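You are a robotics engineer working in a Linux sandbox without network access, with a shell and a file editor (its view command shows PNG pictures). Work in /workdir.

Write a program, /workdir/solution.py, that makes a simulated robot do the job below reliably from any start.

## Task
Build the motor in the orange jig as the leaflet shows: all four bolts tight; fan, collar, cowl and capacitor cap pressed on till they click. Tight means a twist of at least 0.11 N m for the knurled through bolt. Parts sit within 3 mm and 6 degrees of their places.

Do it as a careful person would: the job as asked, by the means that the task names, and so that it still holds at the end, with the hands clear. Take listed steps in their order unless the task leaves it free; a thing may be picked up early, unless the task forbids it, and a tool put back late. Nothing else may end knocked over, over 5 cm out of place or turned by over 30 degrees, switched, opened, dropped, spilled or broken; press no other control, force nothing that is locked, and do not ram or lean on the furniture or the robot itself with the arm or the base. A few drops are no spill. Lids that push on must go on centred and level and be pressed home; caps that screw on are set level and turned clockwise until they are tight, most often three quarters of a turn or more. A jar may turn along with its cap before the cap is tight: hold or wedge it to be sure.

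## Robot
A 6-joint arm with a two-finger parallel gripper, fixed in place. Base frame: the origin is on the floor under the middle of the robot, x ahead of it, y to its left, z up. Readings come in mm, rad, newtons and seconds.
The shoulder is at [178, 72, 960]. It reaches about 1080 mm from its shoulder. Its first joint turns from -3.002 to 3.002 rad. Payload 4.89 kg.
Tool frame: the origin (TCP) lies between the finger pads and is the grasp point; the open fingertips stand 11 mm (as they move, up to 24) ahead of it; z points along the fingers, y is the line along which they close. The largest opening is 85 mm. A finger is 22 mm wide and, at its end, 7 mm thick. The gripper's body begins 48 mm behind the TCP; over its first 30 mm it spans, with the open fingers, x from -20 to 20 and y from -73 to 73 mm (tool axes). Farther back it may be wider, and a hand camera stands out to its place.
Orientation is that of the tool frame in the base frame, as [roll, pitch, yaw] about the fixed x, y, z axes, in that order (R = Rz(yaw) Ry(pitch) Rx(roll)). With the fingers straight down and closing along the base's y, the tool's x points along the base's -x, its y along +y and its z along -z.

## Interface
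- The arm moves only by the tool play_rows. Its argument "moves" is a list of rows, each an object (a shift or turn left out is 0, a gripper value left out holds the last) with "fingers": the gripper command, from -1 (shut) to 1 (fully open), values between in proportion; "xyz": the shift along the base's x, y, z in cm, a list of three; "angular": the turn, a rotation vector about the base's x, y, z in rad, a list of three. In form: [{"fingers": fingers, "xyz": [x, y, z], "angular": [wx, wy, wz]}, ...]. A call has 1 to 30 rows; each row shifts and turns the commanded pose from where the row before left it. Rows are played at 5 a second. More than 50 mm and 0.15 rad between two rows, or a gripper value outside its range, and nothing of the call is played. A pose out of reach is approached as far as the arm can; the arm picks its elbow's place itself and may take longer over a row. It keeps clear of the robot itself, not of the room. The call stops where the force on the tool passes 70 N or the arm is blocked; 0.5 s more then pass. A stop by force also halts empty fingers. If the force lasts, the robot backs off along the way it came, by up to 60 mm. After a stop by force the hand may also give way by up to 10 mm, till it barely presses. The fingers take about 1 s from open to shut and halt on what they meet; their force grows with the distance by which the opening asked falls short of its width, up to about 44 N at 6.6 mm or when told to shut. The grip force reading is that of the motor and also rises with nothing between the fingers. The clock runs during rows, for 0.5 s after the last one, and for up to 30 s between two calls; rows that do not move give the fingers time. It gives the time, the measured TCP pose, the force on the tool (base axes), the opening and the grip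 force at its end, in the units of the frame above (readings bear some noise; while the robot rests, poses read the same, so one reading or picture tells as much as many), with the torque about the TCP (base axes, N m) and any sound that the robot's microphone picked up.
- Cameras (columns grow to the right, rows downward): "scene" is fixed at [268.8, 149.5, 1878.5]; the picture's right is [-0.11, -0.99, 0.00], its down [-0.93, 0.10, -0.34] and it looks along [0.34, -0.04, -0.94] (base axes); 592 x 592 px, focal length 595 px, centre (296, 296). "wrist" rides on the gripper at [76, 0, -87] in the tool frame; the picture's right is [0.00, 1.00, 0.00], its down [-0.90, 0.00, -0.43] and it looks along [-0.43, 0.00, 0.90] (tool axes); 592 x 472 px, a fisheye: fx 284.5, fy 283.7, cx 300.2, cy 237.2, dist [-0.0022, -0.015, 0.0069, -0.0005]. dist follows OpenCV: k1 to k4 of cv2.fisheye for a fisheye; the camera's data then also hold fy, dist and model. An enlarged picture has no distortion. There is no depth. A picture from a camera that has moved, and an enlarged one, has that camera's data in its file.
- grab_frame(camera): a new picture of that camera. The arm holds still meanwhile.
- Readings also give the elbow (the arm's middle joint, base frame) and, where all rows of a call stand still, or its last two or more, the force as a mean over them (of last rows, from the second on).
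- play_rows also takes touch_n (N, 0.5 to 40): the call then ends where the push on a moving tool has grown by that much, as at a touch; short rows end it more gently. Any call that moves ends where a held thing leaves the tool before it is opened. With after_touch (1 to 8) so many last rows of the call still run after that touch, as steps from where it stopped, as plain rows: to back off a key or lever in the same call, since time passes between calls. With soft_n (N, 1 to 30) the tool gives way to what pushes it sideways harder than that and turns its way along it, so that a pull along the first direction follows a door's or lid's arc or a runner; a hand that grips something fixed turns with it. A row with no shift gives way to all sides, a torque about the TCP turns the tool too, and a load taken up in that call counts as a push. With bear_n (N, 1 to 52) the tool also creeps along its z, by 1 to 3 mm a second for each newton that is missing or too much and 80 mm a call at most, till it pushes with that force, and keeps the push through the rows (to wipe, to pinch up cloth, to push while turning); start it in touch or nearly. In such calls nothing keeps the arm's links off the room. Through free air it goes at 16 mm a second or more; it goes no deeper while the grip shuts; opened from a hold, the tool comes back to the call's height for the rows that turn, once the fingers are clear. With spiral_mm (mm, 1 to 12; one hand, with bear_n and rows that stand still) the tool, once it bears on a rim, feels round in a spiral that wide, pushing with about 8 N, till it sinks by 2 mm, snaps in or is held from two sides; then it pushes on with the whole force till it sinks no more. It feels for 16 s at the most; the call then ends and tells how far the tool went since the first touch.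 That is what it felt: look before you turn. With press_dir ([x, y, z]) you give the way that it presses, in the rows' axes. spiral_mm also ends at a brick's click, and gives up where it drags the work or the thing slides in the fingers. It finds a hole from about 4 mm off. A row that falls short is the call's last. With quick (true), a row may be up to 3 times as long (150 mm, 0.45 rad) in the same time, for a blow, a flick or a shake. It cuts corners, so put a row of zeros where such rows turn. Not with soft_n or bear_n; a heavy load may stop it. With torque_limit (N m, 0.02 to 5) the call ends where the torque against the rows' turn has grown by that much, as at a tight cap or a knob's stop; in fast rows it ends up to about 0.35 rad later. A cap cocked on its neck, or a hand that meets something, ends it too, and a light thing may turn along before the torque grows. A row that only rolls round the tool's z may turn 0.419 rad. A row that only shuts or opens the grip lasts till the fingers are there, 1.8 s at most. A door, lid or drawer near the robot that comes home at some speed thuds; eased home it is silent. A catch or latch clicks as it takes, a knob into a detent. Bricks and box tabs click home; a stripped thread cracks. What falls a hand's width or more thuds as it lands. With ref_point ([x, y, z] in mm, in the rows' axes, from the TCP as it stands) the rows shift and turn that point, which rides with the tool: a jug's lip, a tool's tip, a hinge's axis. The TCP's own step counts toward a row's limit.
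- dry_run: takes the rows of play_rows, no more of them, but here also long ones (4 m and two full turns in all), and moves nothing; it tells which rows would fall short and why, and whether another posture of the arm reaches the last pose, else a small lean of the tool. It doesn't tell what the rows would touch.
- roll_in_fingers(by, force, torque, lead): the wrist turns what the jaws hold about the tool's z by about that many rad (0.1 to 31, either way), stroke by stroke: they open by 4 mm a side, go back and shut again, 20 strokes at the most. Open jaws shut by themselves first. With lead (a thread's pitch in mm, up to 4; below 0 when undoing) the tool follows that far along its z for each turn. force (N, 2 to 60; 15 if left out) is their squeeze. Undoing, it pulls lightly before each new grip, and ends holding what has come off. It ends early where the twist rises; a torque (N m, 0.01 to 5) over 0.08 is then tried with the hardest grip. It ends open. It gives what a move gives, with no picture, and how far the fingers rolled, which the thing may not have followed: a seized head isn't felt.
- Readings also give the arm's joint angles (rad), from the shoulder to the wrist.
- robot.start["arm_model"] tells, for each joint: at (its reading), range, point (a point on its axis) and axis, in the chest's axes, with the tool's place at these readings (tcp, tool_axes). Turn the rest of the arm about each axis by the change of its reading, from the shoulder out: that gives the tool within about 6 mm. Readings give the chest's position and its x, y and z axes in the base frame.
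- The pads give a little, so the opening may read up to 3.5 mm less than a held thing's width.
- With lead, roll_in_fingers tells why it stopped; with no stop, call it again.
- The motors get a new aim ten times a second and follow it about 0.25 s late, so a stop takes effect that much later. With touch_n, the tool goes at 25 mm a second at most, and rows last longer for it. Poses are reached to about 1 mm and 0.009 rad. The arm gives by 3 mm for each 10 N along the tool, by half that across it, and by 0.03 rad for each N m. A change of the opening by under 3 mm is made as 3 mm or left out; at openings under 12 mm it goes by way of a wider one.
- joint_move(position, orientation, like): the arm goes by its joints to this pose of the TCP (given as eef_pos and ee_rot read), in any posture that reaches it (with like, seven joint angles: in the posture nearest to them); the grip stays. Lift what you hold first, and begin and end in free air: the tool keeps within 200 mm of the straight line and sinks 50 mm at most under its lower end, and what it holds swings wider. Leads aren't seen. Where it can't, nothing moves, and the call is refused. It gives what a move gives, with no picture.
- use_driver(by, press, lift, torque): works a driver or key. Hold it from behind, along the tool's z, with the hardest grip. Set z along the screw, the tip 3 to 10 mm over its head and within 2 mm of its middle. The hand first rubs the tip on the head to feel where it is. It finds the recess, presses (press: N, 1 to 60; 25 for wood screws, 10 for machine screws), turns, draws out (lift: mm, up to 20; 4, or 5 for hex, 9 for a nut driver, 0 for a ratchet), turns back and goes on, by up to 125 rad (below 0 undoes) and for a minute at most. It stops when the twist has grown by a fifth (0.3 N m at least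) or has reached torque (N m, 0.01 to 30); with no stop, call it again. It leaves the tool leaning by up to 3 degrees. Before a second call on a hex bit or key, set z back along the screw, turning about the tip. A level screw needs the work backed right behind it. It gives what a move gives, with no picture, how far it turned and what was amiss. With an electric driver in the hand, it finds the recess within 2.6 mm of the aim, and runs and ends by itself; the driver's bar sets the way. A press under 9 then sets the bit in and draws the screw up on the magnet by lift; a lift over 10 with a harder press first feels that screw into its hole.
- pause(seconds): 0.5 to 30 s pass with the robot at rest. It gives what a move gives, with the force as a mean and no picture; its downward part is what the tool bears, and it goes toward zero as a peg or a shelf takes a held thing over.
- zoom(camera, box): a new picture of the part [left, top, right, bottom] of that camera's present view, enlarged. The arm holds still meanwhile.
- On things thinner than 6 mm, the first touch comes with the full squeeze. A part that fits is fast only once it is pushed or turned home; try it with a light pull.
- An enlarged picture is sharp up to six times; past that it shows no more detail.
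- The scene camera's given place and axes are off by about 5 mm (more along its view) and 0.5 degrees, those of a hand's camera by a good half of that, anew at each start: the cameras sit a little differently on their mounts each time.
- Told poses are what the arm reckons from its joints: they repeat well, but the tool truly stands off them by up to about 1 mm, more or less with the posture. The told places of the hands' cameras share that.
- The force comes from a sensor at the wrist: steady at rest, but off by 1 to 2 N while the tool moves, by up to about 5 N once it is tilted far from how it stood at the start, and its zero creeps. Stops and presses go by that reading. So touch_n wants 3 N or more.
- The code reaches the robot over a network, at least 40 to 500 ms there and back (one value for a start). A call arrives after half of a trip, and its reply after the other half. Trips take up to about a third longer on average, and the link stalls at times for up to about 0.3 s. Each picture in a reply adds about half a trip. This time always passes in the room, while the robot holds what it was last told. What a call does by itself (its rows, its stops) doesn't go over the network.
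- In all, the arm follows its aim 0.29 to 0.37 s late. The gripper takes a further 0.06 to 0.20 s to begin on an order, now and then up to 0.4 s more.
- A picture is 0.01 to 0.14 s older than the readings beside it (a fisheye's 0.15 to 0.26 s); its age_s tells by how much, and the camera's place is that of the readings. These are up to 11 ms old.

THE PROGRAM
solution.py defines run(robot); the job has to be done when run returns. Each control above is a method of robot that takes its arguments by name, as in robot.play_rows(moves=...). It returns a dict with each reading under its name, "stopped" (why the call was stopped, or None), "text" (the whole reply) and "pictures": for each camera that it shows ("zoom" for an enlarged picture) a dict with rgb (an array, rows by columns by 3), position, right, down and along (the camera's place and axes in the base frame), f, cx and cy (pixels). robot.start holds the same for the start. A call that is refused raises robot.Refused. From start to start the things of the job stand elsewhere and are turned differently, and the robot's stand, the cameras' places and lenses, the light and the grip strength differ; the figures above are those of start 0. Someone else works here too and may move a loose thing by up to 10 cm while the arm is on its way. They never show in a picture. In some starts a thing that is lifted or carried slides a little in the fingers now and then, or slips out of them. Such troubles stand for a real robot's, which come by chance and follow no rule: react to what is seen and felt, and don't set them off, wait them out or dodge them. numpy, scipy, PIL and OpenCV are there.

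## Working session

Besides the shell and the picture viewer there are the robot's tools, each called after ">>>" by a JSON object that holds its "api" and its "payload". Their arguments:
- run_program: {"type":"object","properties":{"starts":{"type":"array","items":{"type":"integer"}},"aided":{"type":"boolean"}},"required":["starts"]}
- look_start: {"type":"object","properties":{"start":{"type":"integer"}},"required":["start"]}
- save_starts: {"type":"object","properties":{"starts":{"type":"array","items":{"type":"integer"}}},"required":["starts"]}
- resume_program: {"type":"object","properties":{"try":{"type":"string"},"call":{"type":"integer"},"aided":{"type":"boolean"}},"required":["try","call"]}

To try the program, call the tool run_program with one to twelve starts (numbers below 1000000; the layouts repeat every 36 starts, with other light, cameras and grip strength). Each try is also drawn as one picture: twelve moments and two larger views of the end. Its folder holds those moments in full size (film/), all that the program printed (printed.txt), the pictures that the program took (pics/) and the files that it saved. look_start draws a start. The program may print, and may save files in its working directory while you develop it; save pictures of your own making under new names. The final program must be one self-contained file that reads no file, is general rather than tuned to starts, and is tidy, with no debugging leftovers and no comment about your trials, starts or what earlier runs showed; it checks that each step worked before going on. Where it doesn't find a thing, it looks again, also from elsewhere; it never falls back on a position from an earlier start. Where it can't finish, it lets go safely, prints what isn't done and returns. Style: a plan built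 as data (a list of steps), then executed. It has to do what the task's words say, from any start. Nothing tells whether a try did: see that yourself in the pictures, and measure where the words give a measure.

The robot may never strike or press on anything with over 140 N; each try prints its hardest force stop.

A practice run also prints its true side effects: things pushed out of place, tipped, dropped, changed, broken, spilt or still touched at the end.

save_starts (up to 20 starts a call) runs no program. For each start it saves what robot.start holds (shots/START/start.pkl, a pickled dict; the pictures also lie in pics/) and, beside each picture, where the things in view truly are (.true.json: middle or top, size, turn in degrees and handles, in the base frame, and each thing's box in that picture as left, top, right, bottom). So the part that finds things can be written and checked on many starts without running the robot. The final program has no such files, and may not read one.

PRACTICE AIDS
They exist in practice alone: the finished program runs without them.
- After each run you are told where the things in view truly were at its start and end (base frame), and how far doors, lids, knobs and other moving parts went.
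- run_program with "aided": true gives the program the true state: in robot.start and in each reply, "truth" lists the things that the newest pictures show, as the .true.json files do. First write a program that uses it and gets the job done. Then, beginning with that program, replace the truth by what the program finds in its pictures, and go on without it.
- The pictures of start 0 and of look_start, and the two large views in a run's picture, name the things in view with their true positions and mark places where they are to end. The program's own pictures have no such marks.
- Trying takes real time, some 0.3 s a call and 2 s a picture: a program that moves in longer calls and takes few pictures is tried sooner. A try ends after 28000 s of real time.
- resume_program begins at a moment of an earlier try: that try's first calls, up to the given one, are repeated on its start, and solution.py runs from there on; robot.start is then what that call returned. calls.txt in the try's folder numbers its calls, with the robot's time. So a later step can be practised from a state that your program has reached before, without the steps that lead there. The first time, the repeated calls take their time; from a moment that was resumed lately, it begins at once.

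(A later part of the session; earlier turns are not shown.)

```bash
cd /workdir && cat src/a_arm.py src/b_shapes.py
```

```text
from dataclasses import dataclass

import cv2
import numpy as np
from scipy.optimize import least_squares
from scipy.spatial.transform import Rotation

# ---------------------------------------------------------------- poses
# Lengths are in mm and angles in rad. A pose is a 4 x 4 matrix in the base frame.

UP = np.array([0.0, 0.0, 1.0])
FINGERS_DOWN = np.diag([-1.0, 1.0, -1.0])


class Trouble(Exception):
    """A step did not work out."""


class Dropped(Trouble):
    """What the fingers held has left them."""


def unit(v):
    return v / np.maximum(np.linalg.norm(v, axis=-1, keepdims=True), 1e-9)


def wrap(angle, period=2 * np.pi):
    return (angle + period / 2) % period - period / 2


def level(angle):
    """The horizontal unit vector with this bearing."""
    return np.array([np.cos(angle), np.sin(angle), 0.0])


def turn(vector):
    return Rotation.from_rotvec(vector).as_matrix()


def turn_vector(matrix):
    return Rotation.from_matrix(matrix).as_rotvec()


def pose(place=(0, 0, 0), axes=np.eye(3)):
    result = np.eye(4)
    result[:3, :3], result[:3, 3] = axes, place
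    return result


def upright(place, yaw=0.0):
    return pose(place, turn(yaw * UP))


def shifted(start, by):
    return pose(start[:3, 3] + by, start[:3, :3])


def apply(frame, points):
    return np.asarray(points, float) @ frame[:3, :3].T + frame[:3, 3]


def inverse(frame):
    return pose(-frame[:3, :3].T @ frame[:3, 3], frame[:3, :3].T)


def yaw_and_lean(axes):
    """Splits a turn into one about the vertical and the lean (a rotation vector) before it."""
    yaw = np.arctan2(axes[1, 0] - axes[0, 1], axes[0, 0] + axes[1, 1])
    return yaw, turn_vector(turn(-yaw * UP) @ axes)


def yaw_of(frame):
    return yaw_and_lean(frame[:3, :3])[0]


def lean_of(frame):
    return np.arccos(np.clip(frame[2, 2], -1, 1))


def hand_axes(heading, tilt=0.0):
    """Fingers down with the camera looking along the heading; a tilt swings the fingers that way."""
    return turn(heading * UP) @ turn([0, -tilt, 0]) @ FINGERS_DOWN


def heading_of(tool):
    return yaw_and_lean(tool[:3, :3] @ FINGERS_DOWN)[0]


# ---------------------------------------------------------------- the arm

WRIST_BACK, WRIST_LINK, WRIST_ASIDE, ARM_REACH = 242.0, 100.0, 127.0, 805.0
MAX_ROLL = 2.85
FULL_OPENING = 85.0


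def tip_ahead(opening):
    """How far the fingertips stand ahead of the TCP."""
    return np.interp(opening, [0, 12, 25, 42, 53, 64, 75, 85], [24, 24.2, 23.9, 22.3, 20.4, 17.8, 14.6, 11])


def finger_command(opening):
    return float(np.clip(2 * opening / FULL_OPENING - 1, -1, 1))


class Arm:
    """The robot's controls, with the newest readings."""

    def __init__(self, robot):
        self.robot = robot
        self.shoulder = np.array(robot.start["arm_model"]["point"][0]) + robot.start["chest position"]
        self.clicks = 0
        self.note(robot.start)

    def note(self, reply):
        self.reply = reply
        self.tool = pose(reply["eef_pos"], Rotation.from_euler("xyz", reply["ee_rot"]).as_matrix())
        self.force = np.array(reply["wrist_force"], float)
        self.opening = reply["width"]
        self.clicks += "click" in reply["text"]
        return reply

    @property
    def place(self):
        return self.tool[:3, 3]

    def play(self, rows, **options):
        """Plays the rows; returns why they were stopped, or None."""
        for first in range(0, len(rows), 30):
            reply = self.note(self.robot.play_rows(moves=rows[first:first + 30], **options))
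            if "left the tool" in (reply["stopped"] or ""):
                raise Dropped("a part slipped out of the fingers")
            if reply["stopped"]:
                return reply["stopped"]
        return None

    def rest(self, seconds=0.5):
        self.note(self.robot.pause(seconds=seconds))

    def set_opening(self, opening):
        self.play([{"fingers": finger_command(opening)}])

    def wrist(self, tool):
        """The two wrist joints' centres and the axis of the arm's plane for a tool pose."""
        outer = tool[:3, 3] - WRIST_BACK * tool[:3, 2]
        x, y, _ = outer - self.shoulder
        bearing = np.arctan2(y, x) - np.arcsin(min(WRIST_ASIDE / np.hypot(x, y), 1))
        aside = level(bearing + np.pi / 2)
        return outer, outer - WRIST_LINK * unit(np.cross(tool[:3, 2], aside)), aside

    def roll(self, tool):
        """The last joint's angle for a tool pose."""
        outer, inner, aside = self.wrist(tool)
        ahead = unit(outer - inner)
        return np.arctan2(ahead @ tool[:3, 1], -ahead @ tool[:3, 0])

    def reaches(self, tool):
        _, inner, aside = self.wrist(tool)
        stretch = np.linalg.norm(inner - WRIST_ASIDE * aside - self.shoulder)
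        return 200 < stretch < ARM_REACH and abs(self.roll(tool)) < MAX_ROLL

    def way(self, goal, count, start=None):
        """Poses from the start to the goal, turning the way round that the last joint allows."""
        start = self.tool if start is None else start
        (h0, lean0), (h1, lean1) = (yaw_and_lean(t[:3, :3] @ FINGERS_DOWN) for t in (start, goal))
        b0, b1 = (np.arctan2(t[1, 3], t[0, 3]) for t in (start, goal))
        swing = self.roll(start) - self.roll(goal) + b1 - b0
        swing += wrap(h1 - h0 - swing)
        return [pose(start[:3, 3] * (1 - s) + goal[:3, 3] * s,
                     turn((h0 + s * swing) * UP) @ turn(lean0 * (1 - s) + lean1 * s) @ FINGERS_DOWN)
                for s in np.linspace(0, 1, count + 1)]

    @staticmethod
    def rows_through(poses, step, swing):
        """Rows that lead through these poses, evenly paced."""
        spins = [turn_vector(b[:3, :3] @ a[:3, :3].T) for a, b in zip(poses, poses[1:])]
        shifts = [b[:3, 3] - a[:3, 3] for a, b in zip(poses, poses[1:])]
        costs = [max(np.linalg.norm(d) / step, np.linalg.norm(w) / swing, 1e-6) for d, w in zip(shifts, spins)]
        marks = np.r_[0, np.cumsum(costs)]
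        rows, last = [], poses[0]
        for mark in np.linspace(0, marks[-1], int(np.ceil(marks[-1])) + 1)[1:]:
            k = min(np.searchsorted(marks, mark, "right") - 1, len(costs) - 1)
            s = (mark - marks[k]) / costs[k]
            here = pose(poses[k][:3, 3] + s * shifts[k], turn(s * spins[k]) @ poses[k][:3, :3])
            rows.append(row(here[:3, 3] - last[:3, 3], turn_vector(here[:3, :3] @ last[:3, :3].T)))
            last = here
        return rows

    def follow(self, legs, step=40.0, swing=0.14, opening=None):
        """Moves through free air along each list of poses, and comes to rest after each."""
        rows, last = [], self.tool
        for leg in legs:
            rows += self.rows_through([last, *leg], step, swing) + [row()]
            last = leg[-1]
        if opening is not None:
            rows[0]["fingers"] = finger_command(opening)
        stopped = self.play(rows)
        if stopped:
            raise Trouble("the arm was stopped on its way: " + stopped)

    def move(self, goal, **pace):
        self.follow([self.way(goal, 12)[1:]], **pace)

    def trim(self, goal, within=0.55):
        """Closes the last millimetre sideways. The arm skips smaller steps, so it swings out and back."""
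        for _ in range(3):
            miss = (goal[:3, 3] - self.place) * [1, 1, 0]
            if np.linalg.norm(miss) < within:
                return
            self.play([row(miss + 1.5 * unit(miss)), row(-1.5 * unit(miss)), row()])

    def feel(self, by, force=4.0, step=3.0, **options):
        """Shifts the tool in a straight line; returns whether a touch ended that early."""
        count = max(1, int(np.ceil(np.linalg.norm(by) / step)))
        return self.play([row(np.asarray(by) / count)] * count, touch_n=force, **options) is not None

    def shift(self, by, step=20.0):
        count = max(1, int(np.ceil(np.linalg.norm(by) / step)))
        return self.play([row(np.asarray(by) / count)] * count)


def row(shift=(0, 0, 0), spin=(0, 0, 0)):
    return {"xyz": [float(v) / 10 for v in shift], "angular": [float(v) for v in spin]}
from a_arm import *  # dev

# ---------------------------------------------------------------- the things' shapes
# Each has its origin under the middle of its foot, with z along its axis.


def ring(z, radius, centre=(0, 0), arc=(0, 2 * np.pi)):
    """Points and directions along a circular edge."""
    count = int(np.clip((arc[1] - arc[0]) * radius / 1.5, 5, 36 * (arc[1] - arc[0]) / (2 * np.pi) + 1))
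    a = arc[0] + (np.arange(count) + 0.5) / count * (arc[1] - arc[0])
    return np.stack([centre[0] + radius * np.cos(a), centre[1] + radius * np.sin(a), z + 0 * a,
                     -np.sin(a), np.cos(a), 0 * a], 1)


def line(start, end, count=10):
    start, end = np.array(start, float), np.array(end, float)
    return np.c_[np.linspace(start, end, count), np.tile(unit(end - start), (count, 1))]


def fourfold(*edges):
    edges = np.vstack(edges)
    return np.vstack([np.c_[edges[:, :3] @ r.T, edges[:, 3:] @ r.T]
                      for r in (turn(k * np.pi / 2 * UP) for k in range(4))])


def square(z, half, straight):
    return fourfold(line((half, -straight, z), (half, straight, z), 12))


def block(z0, z1, half_x, half_y, centre=(0, 0), corner=0.0):
    return [*centre, half_x, half_y, corner, z0, z1]


def drum(z0, z1, radius, centre=(0, 0)):
    return block(z0, z1, radius, radius, centre, radius)


def distance_to(solids, points):
    """Signed distance from points to the nearest of these blocks and drums."""
    nearest = np.full(points.shape[:-1], np.inf)
    x, y, z = points[..., 0], points[..., 1], points[..., 2]
    for cx, cy, half_x, half_y, corner, z0, z1 in solids:
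        dx, dy = np.abs(x - cx) - half_x + corner, np.abs(y - cy) - half_y + corner
        side = np.hypot(np.maximum(dx, 0), np.maximum(dy, 0)) + np.minimum(np.maximum(dx, dy), 0) - corner
        high = np.maximum(z0 - z, z - z1)
        nearest = np.minimum(nearest, np.hypot(np.maximum(side, 0), np.maximum(high, 0))
                             + np.minimum(np.maximum(side, high), 0))
    return nearest


class Shape:
    """edges: what a camera sees of it; solids: the room it takes; colours (z, radius from, to, colour): rings
    round its axis; flanks (radius, z0, z1): round sides seen in outline; period: the turn after which it looks
    the same (0 if it is round); toppled (z, radius, slope, colours): its thickest place, the slope of its axis
    and the colours round that place when it lies on its side."""

    def __init__(self, edges, solids, colours, flanks=(), period=0.0, toppled=None):
        self.edges, self.solids, self.flanks = np.vstack(edges), np.array(solids, float), flanks
        self.colours, self.period, self.toppled = colours, period, toppled
        self.height = self.solids[:, 6].max()
        self.radius = max(np.hypot(abs(s[0]) + s[2] - s[4], abs(s[1]) + s[3] - s[4]) + s[4] for s in self.solids)

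    def outline(self, eye):
        """The edges that are seen from this point of the shape's own frame."""
        edges = [self.edges]
        for radius, z0, z1 in self.flanks:
            spread = np.arccos(min(radius / max(np.hypot(eye[0], eye[1]), 1e-6), 1))
            if np.hypot(eye[0], eye[1]) > 0.2 * abs(eye[2] - z1) and spread > 0.5:
                for side in (-spread, spread):
                    foot = radius * level(np.arctan2(eye[1], eye[0]) + side)
                    edges.append(line(foot + z0 * UP, foot + z1 * UP, int(np.clip((z1 - z0) / 2.5, 4, 16))))
        edges = np.vstack(edges)
        return edges[~hidden(self.solids, edges[:, :3], eye)]

    def hull(self):
        """Points on its surface."""
        points = []
        for cx, cy, half_x, half_y, corner, z0, z1 in self.solids:
            a = np.arange(8) * np.pi / 4 + np.pi / 8
            x = cx + np.sign(np.cos(a)) * (half_x - corner) + corner * np.cos(a)
            y = cy + np.sign(np.sin(a)) * (half_y - corner) + corner * np.sin(a)
            rim = np.c_[x, y]
            rim = np.vstack([rim, (rim + np.roll(rim, 1, 0)) / 2]) if half_x > 25 else rim
            points += [np.c_[rim, np.full(len(rim), z)] for z in np.linspace(z0, z1, int((z1 - z0) / 25) + 2)]
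        return np.vstack(points)


def hidden(solids, points, eye):
    """Whether the solids stand between each point and the eye."""
    solids, rays = np.asarray(solids, float), unit(eye - points)
    low = np.r_[(solids[:, :2] - solids[:, 2:4]).min(0), solids[:, 5].min()]
    high = np.r_[(solids[:, :2] + solids[:, 2:4]).max(0), solids[:, 6].max()]
    crossings = np.sort([(corner - points) / (rays + 1e-9) for corner in (low, high)], 0)
    gone = np.maximum(crossings[0].max(1), 0) + 1.2
    leaves = np.minimum(crossings[1].min(1), np.linalg.norm(eye - points, axis=1))
    blocked = np.zeros(len(points), bool)
    for _ in range(14):
        going = np.flatnonzero((gone < leaves) & ~blocked)
        if not len(going):
            break
        room = distance_to(solids, points[going] + gone[going, None] * rays[going])
        blocked[going] = room < -0.15
        gone[going] += np.maximum(room, 0) + 1.5
    return blocked


QUARTER = np.pi / 2
BOLT_HOLES = [(33, 33), (-33, 33), (-33, -33), (33, -33)]
CUP = (63.0, 0.0)
RACK_SLOTS = [(54.0 + 32 * k, 0.0) for k in range(4)]

SHAPES = {
    "jig": Shape(
        [square(6, 64, 48), fourfold(*(line((x, s * 28, 41), (x, s * 40, 41), 4) for x in (45.5, 50) for s in (-1, 1)))],
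        [block(0, 6, 64, 64, corner=4)]
        + [solid for i in (-1, 1) for j in (-1, 1) for solid in (
            block(0, 34, 12, 12, (38 * i, 38 * j)), drum(0, 10, 5, (58 * i, 58 * j)),
            block(0, 41, 3.8, 8, (46.2 * i, 34 * j)), block(0, 41, 8, 3.8, (34 * i, 46.2 * j)))],
        [(6, 30, 60, "orange"), (6, 88, 100, "not orange")], period=QUARTER),
    "rack": Shape(
        [ring(52, 5.4), square(52, 20, 17), *(line((25, y, 40), (160, y, 40), 36) for y in (-20, 20))],
        [block(0, 52, 20, 20), block(0, 40, 94, 20, (74, 0)), block(0, 6, 114, 10, (74, 0))],
        [(52, 0, 4, "dark"), (52, 7, 18, "wood")], period=2 * np.pi),
    "rest": Shape(
        [line((-18, y, 3), (18, y, 3)) for y in (-25, 25)] + [line((x, -23, 3), (x, 23, 3)) for x in (-20, 20)]
        + [line((s * 13.5, y, 14), (s * 17, y, 14), 3) for y in (-5, 5) for s in (-1, 1)],
        [block(0, 3, 20, 25), block(0, 14, 18, 5)], [(3, 13, 20, "wood"), (3, 33, 38, "not wood")], period=np.pi),
    "leaflet": Shape(
        [line((0, -200, 0), (0, 200, 0), 30), line((163, -200, 260), (163, 200, 260), 30)]
        + [line((8, y, 13), (155, y, 247), 20) for y in (-210, 210)],
        [block(0, 26 * (k + 1), 163 - 16.3 * k, 210, (163, 0)) for k in range(10)], [], period=2 * np.pi),
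    "front shield": Shape(
        [square(8, 42, 34), fourfold(ring(8, 2.8, (33, 33))), ring(18, 20), ring(18, 16.8), ring(13, 7)],
        [block(0, 8, 42, 42, corner=6), drum(0, 13, 20)] + [drum(0, 14, 2, 38 * level(k * QUARTER)[:2]) for k in range(4)],
        [(8, 24, 39, "pale"), (13, 0, 4, "not pale"), (8, 58, 66, "not pale")], period=QUARTER),
    "rear shield": Shape(
        [square(3.2, 46, 37), square(8, 42, 34), fourfold(ring(8, 3, (33, 33)), ring(8, 2.4, (38, 0))),
         ring(20, 5.95), ring(20, 19)],
        [block(0, 3.2, 46, 46, corner=7), block(0, 8, 42, 42, corner=6), drum(0, 20, 20)],
        [(8, 24, 39, "pale"), (20, 8, 17, "pale"), (20, 0, 4, "not pale"), (8, 62, 70, "not pale")], period=QUARTER),
    "stator": Shape(
        [square(68, 42, 34), fourfold(ring(68, 3, (33, 33))), ring(68, 34), ring(34, 15.5, CUP), ring(34, 14.3, CUP)],
        [block(0, 68, 42, 42, corner=6), drum(0, 34, 15.5, CUP), block(0, 53, 7, 22, (-49, 0))]
        + [drum(0, 74, 2, 38 * level(k * QUARTER)[:2]) for k in range(4)],
        [(68, 35, 41, "teal"), (66, 0, 30, "not teal")], period=2 * np.pi),
    "cowl": Shape(
        [square(37.5, 45.5, 34), ring(56.5, 18),
         fourfold(*(ring(37.5, r, arc=(0.22, QUARTER - 0.22)) for r in (29.5, 32.8, 36, 39.3)))],
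        [block(0, 37.5, 45.5, 45.5, corner=10), drum(0, 57.5, 18)],
        [(57.5, 0, 16, "teal"), (37.5, 40, 45, "teal"), (37.5, 62, 70, "not teal")], period=QUARTER),
    "fan": Shape(
        [ring(21.8, 4.1), ring(21.8, 10.05), ring(1.8, 34.05)], [drum(0, 1.8, 34), drum(0, 21.8, 10)],
        [(4, 14, 32, "pale"), (2, 37, 43, "not pale"), (21.8, 0, 3, "not pale")]),
    "rotor": Shape(
        [ring(z, r) for z, r in ((0, 3), (2.5, 4.75), (50.5, 18.3), (53, 20.4), (85.5, 20.4), (88, 18.3),
                                 (124.5, 4.75), (155.5, 3.85), (158, 2.2))],
        [drum(2.5, 124.5, 4.75), drum(53, 85.5, 20.4), drum(50.5, 88, 18.3), drum(2.5, 155.5, 3.85), drum(0, 158, 2.2)],
        [], [(4.75, 4, 45), (20.4, 55, 83), (4.75, 90, 123), (3.85, 128, 154)],
        toppled=(69, 20.4, 0.0, [(24, 0, 16, "grey"), (24, 31, 38, "not grey")])),
    "bearing": Shape(
        [ring(9, r) for r in (5.9, 7.62, 11.76, 14.2)], [drum(0, 9, 15)],
        [(9, 8.4, 11, "red"), (9, 12.6, 14.2, "not red"), (9, 0, 6.6, "not red")]),
    "washer": Shape(
        [ring(2, 5.3), ring(2, 12), ring(0, 12)], [drum(0, 2, 12)],
        [(2, 6.1, 7.4, "red"), (2, 8, 11, "red"), (2, 14, 17, "not red"), (2, 0, 3, "not red")]),
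    "sleeve": Shape(
        [ring(19, 5.9), ring(19, 8.02), ring(0, 8)], [drum(0, 19, 8)],
        [(19, 6, 7.8, "brass"), (19, 0, 4, "dark"), (19, 14, 18, "not brass")], [(8, 2, 17)],
        toppled=(9.5, 8, 0.0, [(8, 0, 7, "brass"), (8, 15, 19, "not brass")])),
    "collar": Shape(
        [ring(9, 4.92), ring(9, 8.52), ring(8.2, 4.1), ring(0, 8.5)], [drum(0, 9, 8.5)],
        [(9, 5, 7.8, "black"), (9, 0, 3.5, "dark"), (5, 12, 16, "not grey")], [(8.5, 1.5, 7.5)]),
    "cap": Shape(
        [ring(14.3, 12), ring(12.8, 13.5), ring(0, 13.5)], [drum(0, 12.8, 13.5), drum(0, 14.3, 12)],
        [(14.3, 0, 11, "black"), (7, 18, 22, "not grey")], [(13.5, 2, 11)]),
    "capacitor": Shape(
        [ring(55, 9.2), ring(53.5, 10.6), ring(48, 12.5), ring(42, 12.5), ring(34, 12.5), ring(0, 12.5)],
        [drum(0, 48, 12.5), drum(0, 53.5, 10.6), drum(0, 55, 9.2)],
        [(55, 0, 8, "grey"), (55, 19, 23, "not grey")], [(12.5, 4, 46)],
        toppled=(18, 12.5, 0.0, [(12.5, 0, 10, "grey"), (12.5, 22, 27, "not grey")])),
    "bolt": Shape(
        [ring(93.2, 6.6), ring(92.2, 7.4), ring(80.3, 7.4)],
        [drum(0, 81, 2.4), drum(80.3, 92.2, 7.4), drum(80.3, 93.2, 6.6)],
        [(93.2, 0, 5.5, "grey")], [(2.4, 3, 76), (7.4, 82, 91)],
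        toppled=(86.5, 7.8, 0.062, [(8, 0, 5.5, "grey"), (8, 13, 17, "not grey")])),
}
```

```bash
cd /workdir && cat src/c_vision.py src/d_bench.py src/e_finder.py src/f_eye.py
```

```text
from b_shapes import *  # dev

# ---------------------------------------------------------------- pictures


def ramp(value, low, high):
    return np.clip((value - low) / (high - low), 0, 1)


def sample(image, pixels):
    """The image's values between pixels; zero outside it."""
    flat = pixels.reshape(-1, 2).astype(np.float32)
    grid = np.pad(flat, ((0, -len(flat) % 512), (0, 0))).reshape(-1, 512, 2)
    values = cv2.remap(image, grid, None, cv2.INTER_LINEAR).reshape(grid.size // 2, -1)[:len(flat)]
    return values.reshape(pixels.shape[:-1] + image.shape[2:])


def told_pose(picture):
    u, _, vt = np.linalg.svd(np.array([picture["right"], picture["down"], picture["along"]]).T)
    return pose(picture["position"], u @ vt)


class View:
    """A pinhole picture from a camera at this pose. `screens` are (pose, solids) of things in the way."""

    def __init__(self, picture, camera, screens=()):
        self.camera, self.screens = camera, list(screens)
        self.f, self.centre = picture["f"], np.array([picture["cx"], picture["cy"]]) - 0.5
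        self.rgb = picture["rgb"]
        self.tones = np.sqrt(self.rgb.astype(np.float32) / 255 + 0.02)
        self.smooth = cv2.GaussianBlur(self.tones, (0, 0), 0.8)
        self.cache = {}

    @property
    def eye(self):
        return self.camera[:3, 3]

    def pixels(self, points):
        seen = (points - self.eye) @ self.camera[:3, :3]
        return seen[..., :2] / np.maximum(seen[..., 2:], 1.0) * self.f + self.centre

    def on_level(self, pixels, z):
        rays = np.concatenate([(pixels - self.centre) / self.f, np.ones(pixels.shape[:-1] + (1,))], -1)
        rays = rays @ self.camera[:3, :3].T
        return self.eye + rays * ((z - self.eye[2]) / np.minimum(rays[..., 2], -0.05))[..., None]

    def grain(self, point):
        """The size of a pixel at this point."""
        return max((point - self.eye) @ self.camera[:3, 2], 1.0) / self.f

    def shows(self, points, border=3):
        pixels = self.pixels(points)
        seen = ((pixels > border) & (pixels < np.array(self.rgb.shape[1::-1]) - 1 - border)).all(-1)
        for frame, solids in self.screens:
            local = inverse(frame)
            seen &= ~hidden(solids, apply(local, points), apply(local, self.eye))
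        return seen

    def directions(self, blur):
        """Per pixel, the doubled direction of the edge there, of length up to 1."""
        if blur not in self.cache:
            image = cv2.GaussianBlur(self.tones, (0, 0), blur)
            gx, gy = (cv2.Sobel(image, cv2.CV_32F, *d) * (blur + 0.5) / 8 for d in ((1, 0), (0, 1)))
            xx, yy, xy = (gx * gx).sum(2), (gy * gy).sum(2), (gx * gy).sum(2)
            power = xx + yy + 1e-9
            weight = 1 / (power + 0.035 * np.sqrt(power))
            self.cache[blur] = np.dstack([(xx - yy) * weight, 2 * xy * weight])
        return self.cache[blur]

    def colour(self, name):
        """How far each pixel has this colour, judged against the brown of the table."""
        if "grey" not in self.cache:
            log = np.log(self.rgb.astype(np.float32) + 8)
            tone = np.dstack([log.mean(2), log[..., 0] - log[..., 1], log[..., 1] - log[..., 2]])
            some = tone[::6, ::6].reshape(-1, 3)
            brown = some[(some[:, 1] > 0.1) & (some[:, 1] < 0.48) & (some[:, 2] > 0.08) & (some[:, 2] < 0.42)]
            light, red, yellow = np.moveaxis(tone - np.median(brown if len(brown) > 100 else some, 0), 2, 0)
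            teal = ramp(red, -0.36, -0.5)
            grey = ramp(red, -0.08, -0.16) * ramp(yellow, 0.04, -0.04) * (1 - teal)
            dark = ramp(light, -0.25, -0.65)
            self.cache.update(
                grey=grey, teal=teal, dark=dark, pale=grey * ramp(light, 0.0, 0.2),
                black=np.maximum(grey * ramp(light, 0.3, 0.05), ramp(light, -0.5, -0.8)),
                red=ramp(red, 0.15, 0.35) * ramp(yellow, 0.16, 0.04),
                orange=ramp(red, 0.1, 0.22) * ramp(yellow, 0.06, 0.16),
                wood=ramp(yellow, 0.04, 0.1) * ramp(red, 0.16, 0.08) * ramp(light, -0.1, 0.1),
                brass=ramp(yellow, 0.08, 0.25) * ramp(red, 0.3, 0.18))
        return 1 - self.cache[name[4:]] if name.startswith("not ") else self.cache[name]

    def spots(self, colours, foot, cell, count):
        """The likeliest places, at this level, for the middle of these rings of colour: (score, place)."""
        size = np.array(self.rgb.shape[1::-1]) - 1
        middle = self.on_level(size / 2, foot)
        half = int(min(np.abs(self.on_level(size * np.array([[0, 0], [0, 1], [1, 0], [1, 1]]), foot) - middle).max(), 250 * (1 + cell / 2)) / cell)
        corner, scores = middle - [half * cell, half * cell, 0], 1.0
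        lens = np.array([[self.f, 0, self.centre[0]], [0, self.f, self.centre[1]], [0, 0, 1]]) @ self.camera[:3, :3].T
        for z, inner, outer, name in colours:
            warp = lens @ np.c_[[cell, 0, 0], [0, cell, 0], corner + z * UP - self.eye]
            plan = cv2.warpPerspective(self.colour(name), warp, (2 * half, 2 * half),
                                       flags=cv2.INTER_LINEAR | cv2.WARP_INVERSE_MAP)
            marks = cell * np.arange(-int(outer / cell) - 1, int(outer / cell) + 2)
            radius = np.hypot(*np.meshgrid(marks, marks))
            weights = ramp(radius, inner - cell / 2, inner + cell / 2) * ramp(radius, outer + cell / 2, outer - cell / 2)
            scores = scores * cv2.filter2D(plan, -1, weights / weights.sum())
        rows, columns = np.nonzero((scores == cv2.dilate(scores, np.ones((15, 15)))) & (scores > 0.08))
        return [(scores[rows[k], columns[k]], corner + cell * np.array([columns[k], rows[k], 0]))
                for k in np.argsort(-scores[rows, columns])[:count]]

    def edges_of(self, shape, at):
        """The shape's edge points that this picture shows, with their directions (base frame)."""
        edges = shape.outline(apply(inverse(at), self.eye))
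        points, along = apply(at, edges[:, :3]), edges[:, 3:] @ at[:3, :3].T
        seen = self.shows(points)
        return points[seen], along[seen], seen.mean() if len(seen) else 0.0

    def across(self, points, along):
        step = unit(self.pixels(points + 0.05 * along) - self.pixels(points))
        return np.stack([step[..., 1], -step[..., 0]], -1)

    def match(self, points, along, shifts, blur):
        """How well these edges agree with the picture, for each shift."""
        nx, ny = self.across(points, along).T
        found = sample(self.directions(blur), self.pixels(points + shifts[:, None]))
        return (found[..., 0] * (nx * nx - ny * ny) + found[..., 1] * 2 * nx * ny).mean(1)

    def nearest_edges(self, points, along, reach):
        """Where the picture has an edge within so many pixels across each point, and whether it is a clear one."""
        start, normal = self.pixels(points), self.across(points, along)
        steps = np.arange(-reach - 1, reach + 1.01, 0.5)
        profile = sample(self.smooth, start[:, None] + steps[:, None] * normal[:, None])
        slope, steps = np.linalg.norm(profile[:, 2:] - profile[:, :-2], axis=-1), steps[1:-1]
        peak = (slope[:, 1:-1] >= slope[:, :-2]) & (slope[:, 1:-1] >= slope[:, 2:])
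        best = (peak * np.sqrt(slope[:, 1:-1]) * np.exp(-(steps[1:-1] / reach) ** 2)).argmax(1) + 1
        k = np.arange(len(best))
        before, top, after = slope[k, best - 1], slope[k, best], slope[k, best + 1]
        offset = steps[best] + np.clip(0.25 * (before - after) / np.minimum(before - 2 * top + after, -1e-6), -0.5, 0.5)
        return start + offset[:, None] * normal, normal, peak[k, best - 1] & (top > 0.008)


def grid(span, step, axes=np.eye(3)[:2]):
    """Shifts along these axes, up to the span on each."""
    marks = [np.arange(-np.ceil(s / step), np.ceil(s / step) + 1) * step for s in np.broadcast_to(span, len(axes))]
    return np.stack(np.meshgrid(*marks), -1).reshape(-1, len(axes)) @ axes


def search(views, shape, guesses, span, axes=np.eye(3)[:2], keep=1):
    """The best of these poses, shifted by up to the span so that the shape's edges match the pictures."""
    grains = np.array([view.grain(apply(guesses[0], [0, 0, shape.height / 2])) for view in views])
    blur = float(np.clip(np.round(np.max(span) / grains.min() / 5) / 2, 1, 4))
    shifts, found = grid(span, 1.2 * blur * grains.min(), axes), []
    for guess in guesses:
        scores = np.zeros(len(shifts))
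        for view in views:
            points, along, shown = view.edges_of(shape, guess)
            if len(points) > 8:
                scores += view.match(points, along, shifts, blur) * min(1.0, shown / 0.5)
        found.append((scores.max(), shifted(guess, shifts[scores.argmax()] * (scores.max() > 0))))
    best = [at for _, at in sorted(found, key=lambda item: -item[0])[:keep]]
    return [search(views, shape, [at], 1.5 * blur * grains.min(), axes)[0] for at in best] if blur > 1.5 else best


def nudged(start, change, pivot=np.zeros(3), axes=np.eye(3)):
    """The pose shifted by change[:3] and turned by change[3:] about the pivot, both along these axes."""
    spin = turn(axes @ change[3:])
    return pose(pivot + axes @ change[:3] + spin @ (start[:3, 3] - pivot), spin @ start[:3, :3])


def fit(views, shape, start, spread, axes=np.eye(3), reaches=(4, 3, 2)):
    """Draws the shape's edges onto those in the pictures. `spread` tells how far the start may be off (shifts
    and turns along the axes). Returns the pose and the share of the edges that were found where they should be."""
    spread, change = np.array(spread, float), np.zeros(6)
    pivot, at, share = apply(start, [0, 0, shape.edges[:, 2].mean()]), start, 0.0
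    for reach in reaches:
        found, count, shown = [], 0, 0.0
        for view in views:
            points, along, part = view.edges_of(shape, at)
            if len(points) > 8:
                pixels, normal, clear = view.nearest_edges(points, along, reach)
                found.append((view, apply(inverse(at), points[clear]), pixels[clear], normal[clear]))
                count, shown = count + len(points), max(shown, part)
        if sum(len(item[1]) for item in found) < 8:
            return start, 0.0

        def misses(change):
            trial = nudged(start, change, pivot, axes)
            return np.concatenate([((v.pixels(apply(trial, p)) - u) * n).sum(1) for v, p, u, n in found])

        change = settle(misses, change, spread, 0.2 * reach, 120 * len(found))
        at = nudged(start, change, pivot, axes)
        share = (np.abs(misses(change)) < 0.8).sum() / count * min(1.0, shown / 0.5)
    return at, share


def settle(misses, change, spread, tolerance, trust):
    """Least squares that pay little heed to misses beyond the tolerance."""
    steps = np.diag(np.tile([1e-2] * 3 + [1e-4] * 3, len(change) // 6))
    for _ in range(4):
        miss = misses(change)
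        slopes = np.stack([(misses(change + step) - miss) / step.sum() for step in steps], 1)
        weight = trust / len(miss) / (1 + (miss / tolerance) ** 2)
        change = change - np.linalg.solve(slopes.T @ (weight[:, None] * slopes) + np.diag(spread ** -2),
                                          slopes.T @ (weight * miss) + change / spread ** 2)
    return change


def calibrate(views, shape, start):
    """The error of the camera's mount, and the shape's pose, from several views of a thing that stands still."""
    spread, change = np.array([4, 4, 6, 0.01, 0.01, 0.01, 20, 20, 20, 0.001, 0.001, 0.1]), np.zeros(12)
    guesses, believed = [], [view.camera for view in views]
    for view in views:
        depths = [shifted(start, step * unit(view.eye - start[:3, 3])) for step in range(-15, 16, 3)]
        guesses.append(fit([view], shape, search([view], shape, depths, 8)[0], (5, 5, 5, 0.005, 0.005, 0.05))[0])
    for reach in (2, 3, 2):
        found = []
        for view, guess in zip(views, guesses):
            points, along, _ = view.edges_of(shape, guess)
            pixels, normal, clear = view.nearest_edges(points, along, reach)
            found.append((view, apply(inverse(guess), points[clear]), pixels[clear], normal[clear]))

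        def misses(change):
            at = nudged(start, change[6:], start[:3, 3])
            for view, camera in zip(views, believed):
                view.camera = camera @ nudged(np.eye(4), change[:6])
            return np.concatenate([((v.pixels(apply(at, p)) - u) * n).sum(1) for v, p, u, n in found])

        for tolerance in (10, 2, 0.7):
            change = settle(misses, change, spread, tolerance, 30 * len(views))
        share = (np.abs(misses(change)) < 1).mean()
        guesses = [nudged(start, change[6:], start[:3, 3])] * len(views)
    return nudged(np.eye(4), change[:6]), guesses[0], share
from c_vision import *  # dev

# ---------------------------------------------------------------- the bench and the room on it


class Thing:
    """loose: a part that is yet to be fitted; astray: not surely at `at`; socket: how deep it stands in a hole."""

    def __init__(self, kind, at, loose=True, socket=0.0):
        self.kind, self.at, self.loose, self.socket, self.astray = kind, at, loose, socket, False

    @property
    def shape(self):
        return SHAPES[self.kind]

    @property
    def middle(self):
        return apply(self.at, [0, 0, self.shape.height / 2])

    @property
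    def lying(self):
        return lean_of(self.at) > 0.8


def hand_balls(opening, tip):
    """Balls (x, y, z, radius in the tool frame) that cover the gripper and its camera."""
    half = opening / 2
    outline = np.array([(13, -49, 18), (half, tip - 38, 18), (half, tip - 37, 11), (half, tip, 11), (half + 7, tip, 11),
                        (half + 14, tip - 6, 11), (half + 14, tip - 28, 11), (half + 31, tip - 42, 14),
                        (half + 31, tip - 56, 14), (63 + opening / 10, -63 - opening / 4, 14)])
    finger = np.vstack([np.linspace(a, b, int(np.linalg.norm((b - a)[:2]) / 5) + 1, endpoint=False)
                        for a, b in zip(outline, outline[1:])])
    balls = [(across * wide, side * y, z, 0) for y, z, wide in finger for side in (-1, 1) for across in (-1, 0, 1)]
    balls += [(0, y, z, 20) for y in (-36, -18, 0, 18, 36) for z in (-69, -90)]
    balls += [(x, y, -98, 16) for x in (-36, 58, 83) for y in (-24, -8, 8, 24)]
    return np.array(balls + [(0, 0, z, 42) for z in range(-125, -230, -25)] + [(0, 0, -WRIST_BACK, 70)], float)


def finger_solids(opening):
    """What hides things from the hand's camera (tool frame)."""
    tip = tip_ahead(opening)
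    return [block(-110, -49, 21, 40)] + [solid for side in (-1, 1) for solid in (
        block(tip - 38, tip + 0.5, 12, 4.5, (0, side * (opening / 2 + 3.5))),
        block(tip - 45, tip - 3, 12, 8, (0, side * (opening / 2 + 8))),
        block(tip - 60, tip - 35, 15, 16, (0, side * (opening / 2 + 16))))]


def carried(balls, frames):
    """These balls at each of the frames."""
    frames = np.asarray(frames)
    centres = balls[:, :3] @ np.swapaxes(frames[:, :3, :3], 1, 2) + frames[:, None, :3, 3]
    return np.concatenate([centres, np.broadcast_to(balls[:, 3:], centres.shape[:2] + (1,))], -1)


class Bench:
    """What is known to stand on the table. The jig's pose, with x away from the robot, is the table's frame."""

    def __init__(self, jig):
        self.frame, self.table, self.things = jig, jig[2, 3], [Thing("jig", jig, loose=False)]

    def add(self, *details):
        self.things.append(Thing(*details))
        return self.things[-1]

    def all(self, kind):
        return [thing for thing in self.things if thing.kind == kind]

    def one(self, kind):
        return self.all(kind)[0]

    def others(self, *left_out):
        return [thing for thing in self.things if thing not in left_out]

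    def screens(self, *left_out):
        return [(thing.at, thing.shape.solids) for thing in self.others(*left_out) if not thing.astray]

    def spans(self, points, margin=0.0):
        """Whether the points lie over the part of the table that is worked on."""
        x, y, _ = np.moveaxis(apply(inverse(self.frame), points), -1, 0)
        return (x > margin - 250) & (x < 380 - margin) & (np.abs(y) < 600 - margin)

    @staticmethod
    def room(balls, things, enough):
        """For each set of balls, the least gap to these things."""
        gaps = np.full(balls.shape[:-1], float(enough))
        for thing in things:
            local, radii = apply(inverse(thing.at), balls[..., :3]), balls[..., 3]
            near = ((np.hypot(local[..., 0], local[..., 1]) < thing.shape.radius + radii + enough)
                    & (local[..., 2] < thing.shape.height + radii + enough))
            if near.any():
                gaps[near] = np.minimum(gaps[near], distance_to(thing.shape.solids, local[near]) - radii[near])
        return gaps.min(-1)

    def headroom(self, balls):
        return (balls[..., 2] - balls[..., 3]).min(-1) - self.table


# ---------------------------------------------------------------- grasps

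# Over a part's end: the width gripped, and how high above its foot the fingertips come.
END_GRIPS = {"front shield": (40, 9.8), "bearing": (30, 3), "stator": (84, 35), "rotor": (7.8, 133),
             "sleeve": (16, 8), "washer": (24, -2.5), "rear shield": (40, 10), "bolt": (14.8, 82),
             "fan": (20, 12.5), "collar": (17, 2), "cowl": (36, 40), "capacitor": (25, 37), "cap": (27, 3)}
# Across a part that lies: the width, the place along its axis, and how far the fingers pass the axis.
SIDE_GRIPS = {"rotor": [(40.6, 70, 14), (9.6, 102, 9), (9.6, 36, 9)], "capacitor": [(25, 41, 10.5)],
              "bolt": [(14.8, 87, 5.5)], "sleeve": [(16, 12, 6)]}
HEADROOM = 1.2


class Grasp:
    """A way to hold a part: `hand` is the tool's pose in the part's frame. The tool comes from the part's upper
    end, turned by the azimuth and pitched away from its axis; `aside` moves the pads off the part's middle."""

    def __init__(self, azimuth, pitch, width, height, beyond=None, aside=0.0):
        axes, tip = hand_axes(0, pitch), tip_ahead(width)
        corners = np.array([[-11, 0, tip], [11, 0, tip]]) @ axes.T
        if beyond is None:
            crossing = axes @ [7 * np.clip(pitch / 0.5, -1, 1), 0, tip]
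            place = [aside - crossing[0], 0, height - corners[:, 2].min()]
        else:
            side = np.sign(pitch)
            crossing = axes @ [-11 * side * np.clip(2 - abs(pitch) / (np.pi / 4), -1, 1), 0, tip]
            place = [side * (beyond - (side * corners[:, 0]).max()), 0, height - crossing[2]]
        self.hand = upright([0, 0, 0], azimuth) @ pose(place, axes)
        self.width, self.pitch, self.aside = width, pitch, aside
        self.opening = min(width + 9, FULL_OPENING)
        self.balls = hand_balls(self.opening, tip)


def backed(tool, by):
    """The tool drawn back along its own axis."""
    return shifted(tool, -by * tool[:3, 2])


def tilt_of(tool):
    return np.arccos(np.clip(-tool[2, 2], -1, 1))
from d_bench import *  # dev

# ---------------------------------------------------------------- recognising things in pictures

FLAT, PROPPED = False, True


def on_its_side(shape, place, bearing):
    """The pose of a toppled thing whose thickest part rests on this place."""
    along, radius, slope, _ = shape.toppled
    axes = turn(bearing * UP) @ turn([0, QUARTER - slope, 0])
    return pose(place + radius * UP - along * axes[:, 2], axes)


def freedom(shape, at, propped):
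    """How far, and along which axes, a fit may move a resting thing; a propped one may lie higher and aslant."""
    rise, lean = (4, 0.1) if propped else (0.3, 0.002)
    if lean_of(at) < 0.8:
        return (5, 5, rise, lean, lean, 0.1 if shape.period else 1e-4), np.eye(3)
    along = unit(at[:3, 2] * [1, 1, 0])
    return (5, 5, rise if propped else 0.03, 1e-4, lean if propped else 3e-4, 0.1), np.c_[along, np.cross(UP, along), UP]


def best_fit(views, shape, guesses, propped):
    return max((fit(views, shape, guess, *freedom(shape, guess, propped)) for guess in guesses), key=lambda item: item[1])


def examine(view, shape, place, lying):
    """The pose of such a thing about this place that best explains the picture, and how well it does."""
    if lying:
        guesses = [on_its_side(shape, place, bearing) for bearing in np.arange(0, 2 * np.pi, 5 / shape.height)]
    else:
        guesses = [upright(place, yaw) for yaw in np.arange(0, shape.period or 1e-3, 4 / shape.radius)]
    return best_fit([view], shape, search([view], shape, guesses, 7 if lying else 3 + shape.radius / 15, keep=3), lying)


def prop_up(views, shape, at):
    """The pose of a lying thing that may rest on others, from pictures taken from several sides."""
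    pivot, axes = apply(at, [0, 0, shape.toppled[0]]), freedom(shape, at, PROPPED)[1]
    guesses = [nudged(at, np.array([0, 0, rise, 0, slope, 0]), pivot, axes)
               for rise in range(-15, 35, 5) for slope in np.arange(-3, 4) * 0.1]
    return best_fit(views, shape, search(views, shape, guesses, 8, keep=4), PROPPED)


def jig_in(view, levels):
    """The jig's pose, with its foot between these levels, and how well that explains the picture."""
    shape, found = SHAPES["jig"], [(np.eye(4), 0.0)]
    for _, place in view.spots(shape.colours, np.mean(levels), 4, 3):
        ray = (view.eye - place) / (view.eye - place)[2]
        guesses = [upright(place + (z - place[2]) * ray, yaw)
                   for z in np.arange(*levels, 12 * view.grain(place)) for yaw in np.arange(0, QUARTER, 0.1)]
        found += [fit([view], shape, guess, (8, 8, 20, 0.002, 0.002, 0.1))
                  for guess in search([view], shape, guesses, 20, keep=3)]
    return max(found, key=lambda item: item[1])


def leaflet_in(views, frame):
    """The pose of the leaflet behind the jig: its white margin against the table."""
    margin = np.vstack([line((3, -200, 5), (3, 200, 5), 30)]
                       + [line((6, y, 10), (45, y, 72), 10) for y in (-205, 205)])[:, :3]
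    outside = np.vstack([line((-9, -200, 0), (-9, 200, 0), 30)]
                        + [line((6, y, 10), (45, y, 72), 10) for y in (-222, 222)])[:, :3]
    shifts, best = grid((120, 250), 5, frame[:3, :2].T)[:, None], (0.0, None)
    for yaw in np.arange(-0.24, 0.25, 0.03):
        guess, scores = frame @ upright([240, 0, 0], yaw), 0
        for view in views:
            white, table = (sample(view.colour(name), view.pixels(apply(guess, points) + shifts))
                            for name, points in (("pale", margin), ("not grey", outside)))
            scores = scores + (white * table).mean(1)
        if scores.max() > best[0]:
            best = scores.max(), shifted(guess, shifts[scores.argmax(), 0])
    return best[1] if best[0] > 0.3 else None
from e_finder import *  # dev

# ---------------------------------------------------------------- the hand's camera


class Eye:
    """Takes enlarged pictures with the wrist camera."""

    def __init__(self, arm):
        self.arm = arm
        picture = arm.robot.start["pictures"]["wrist"]
        self.mount = inverse(arm.tool) @ told_pose(picture)
        self.f, self.centre = picture["f"], np.array([picture["cx"], picture["cy"]])
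        self.size = np.array(picture["rgb"].shape[1::-1])

    def look(self, point, radius, screens=()):
        """A picture of what lies within the radius of this point."""
        camera = self.arm.tool @ self.mount
        x, y, z = apply(inverse(camera), point)
        middle = self.centre + self.f * np.arctan2(np.hypot(x, y), z) * unit(np.array([x, y]))
        half = np.clip(self.f * np.arctan(radius / np.linalg.norm([x, y, z])), 40, self.size[1] / 2 - 1)
        middle = np.clip(middle, half, self.size - half)
        reply = self.arm.robot.zoom(camera="wrist", box=[int(v) for v in (*(middle - half), *(middle + half))])
        fingers = (self.arm.tool, finger_solids(self.arm.opening))
        return View(reply["pictures"]["zoom"], camera, [fingers, *screens])

    def viewpoint(self, point, height, heading, slant, tilt):
        """The tool pose from which the camera, this high above the point, sees it at this heading and slant."""
        axes = hand_axes(heading, tilt)
        camera = point + height * (UP - np.tan(slant) * level(heading))
        return pose(camera - axes @ self.mount[:3, 3], axes)
```

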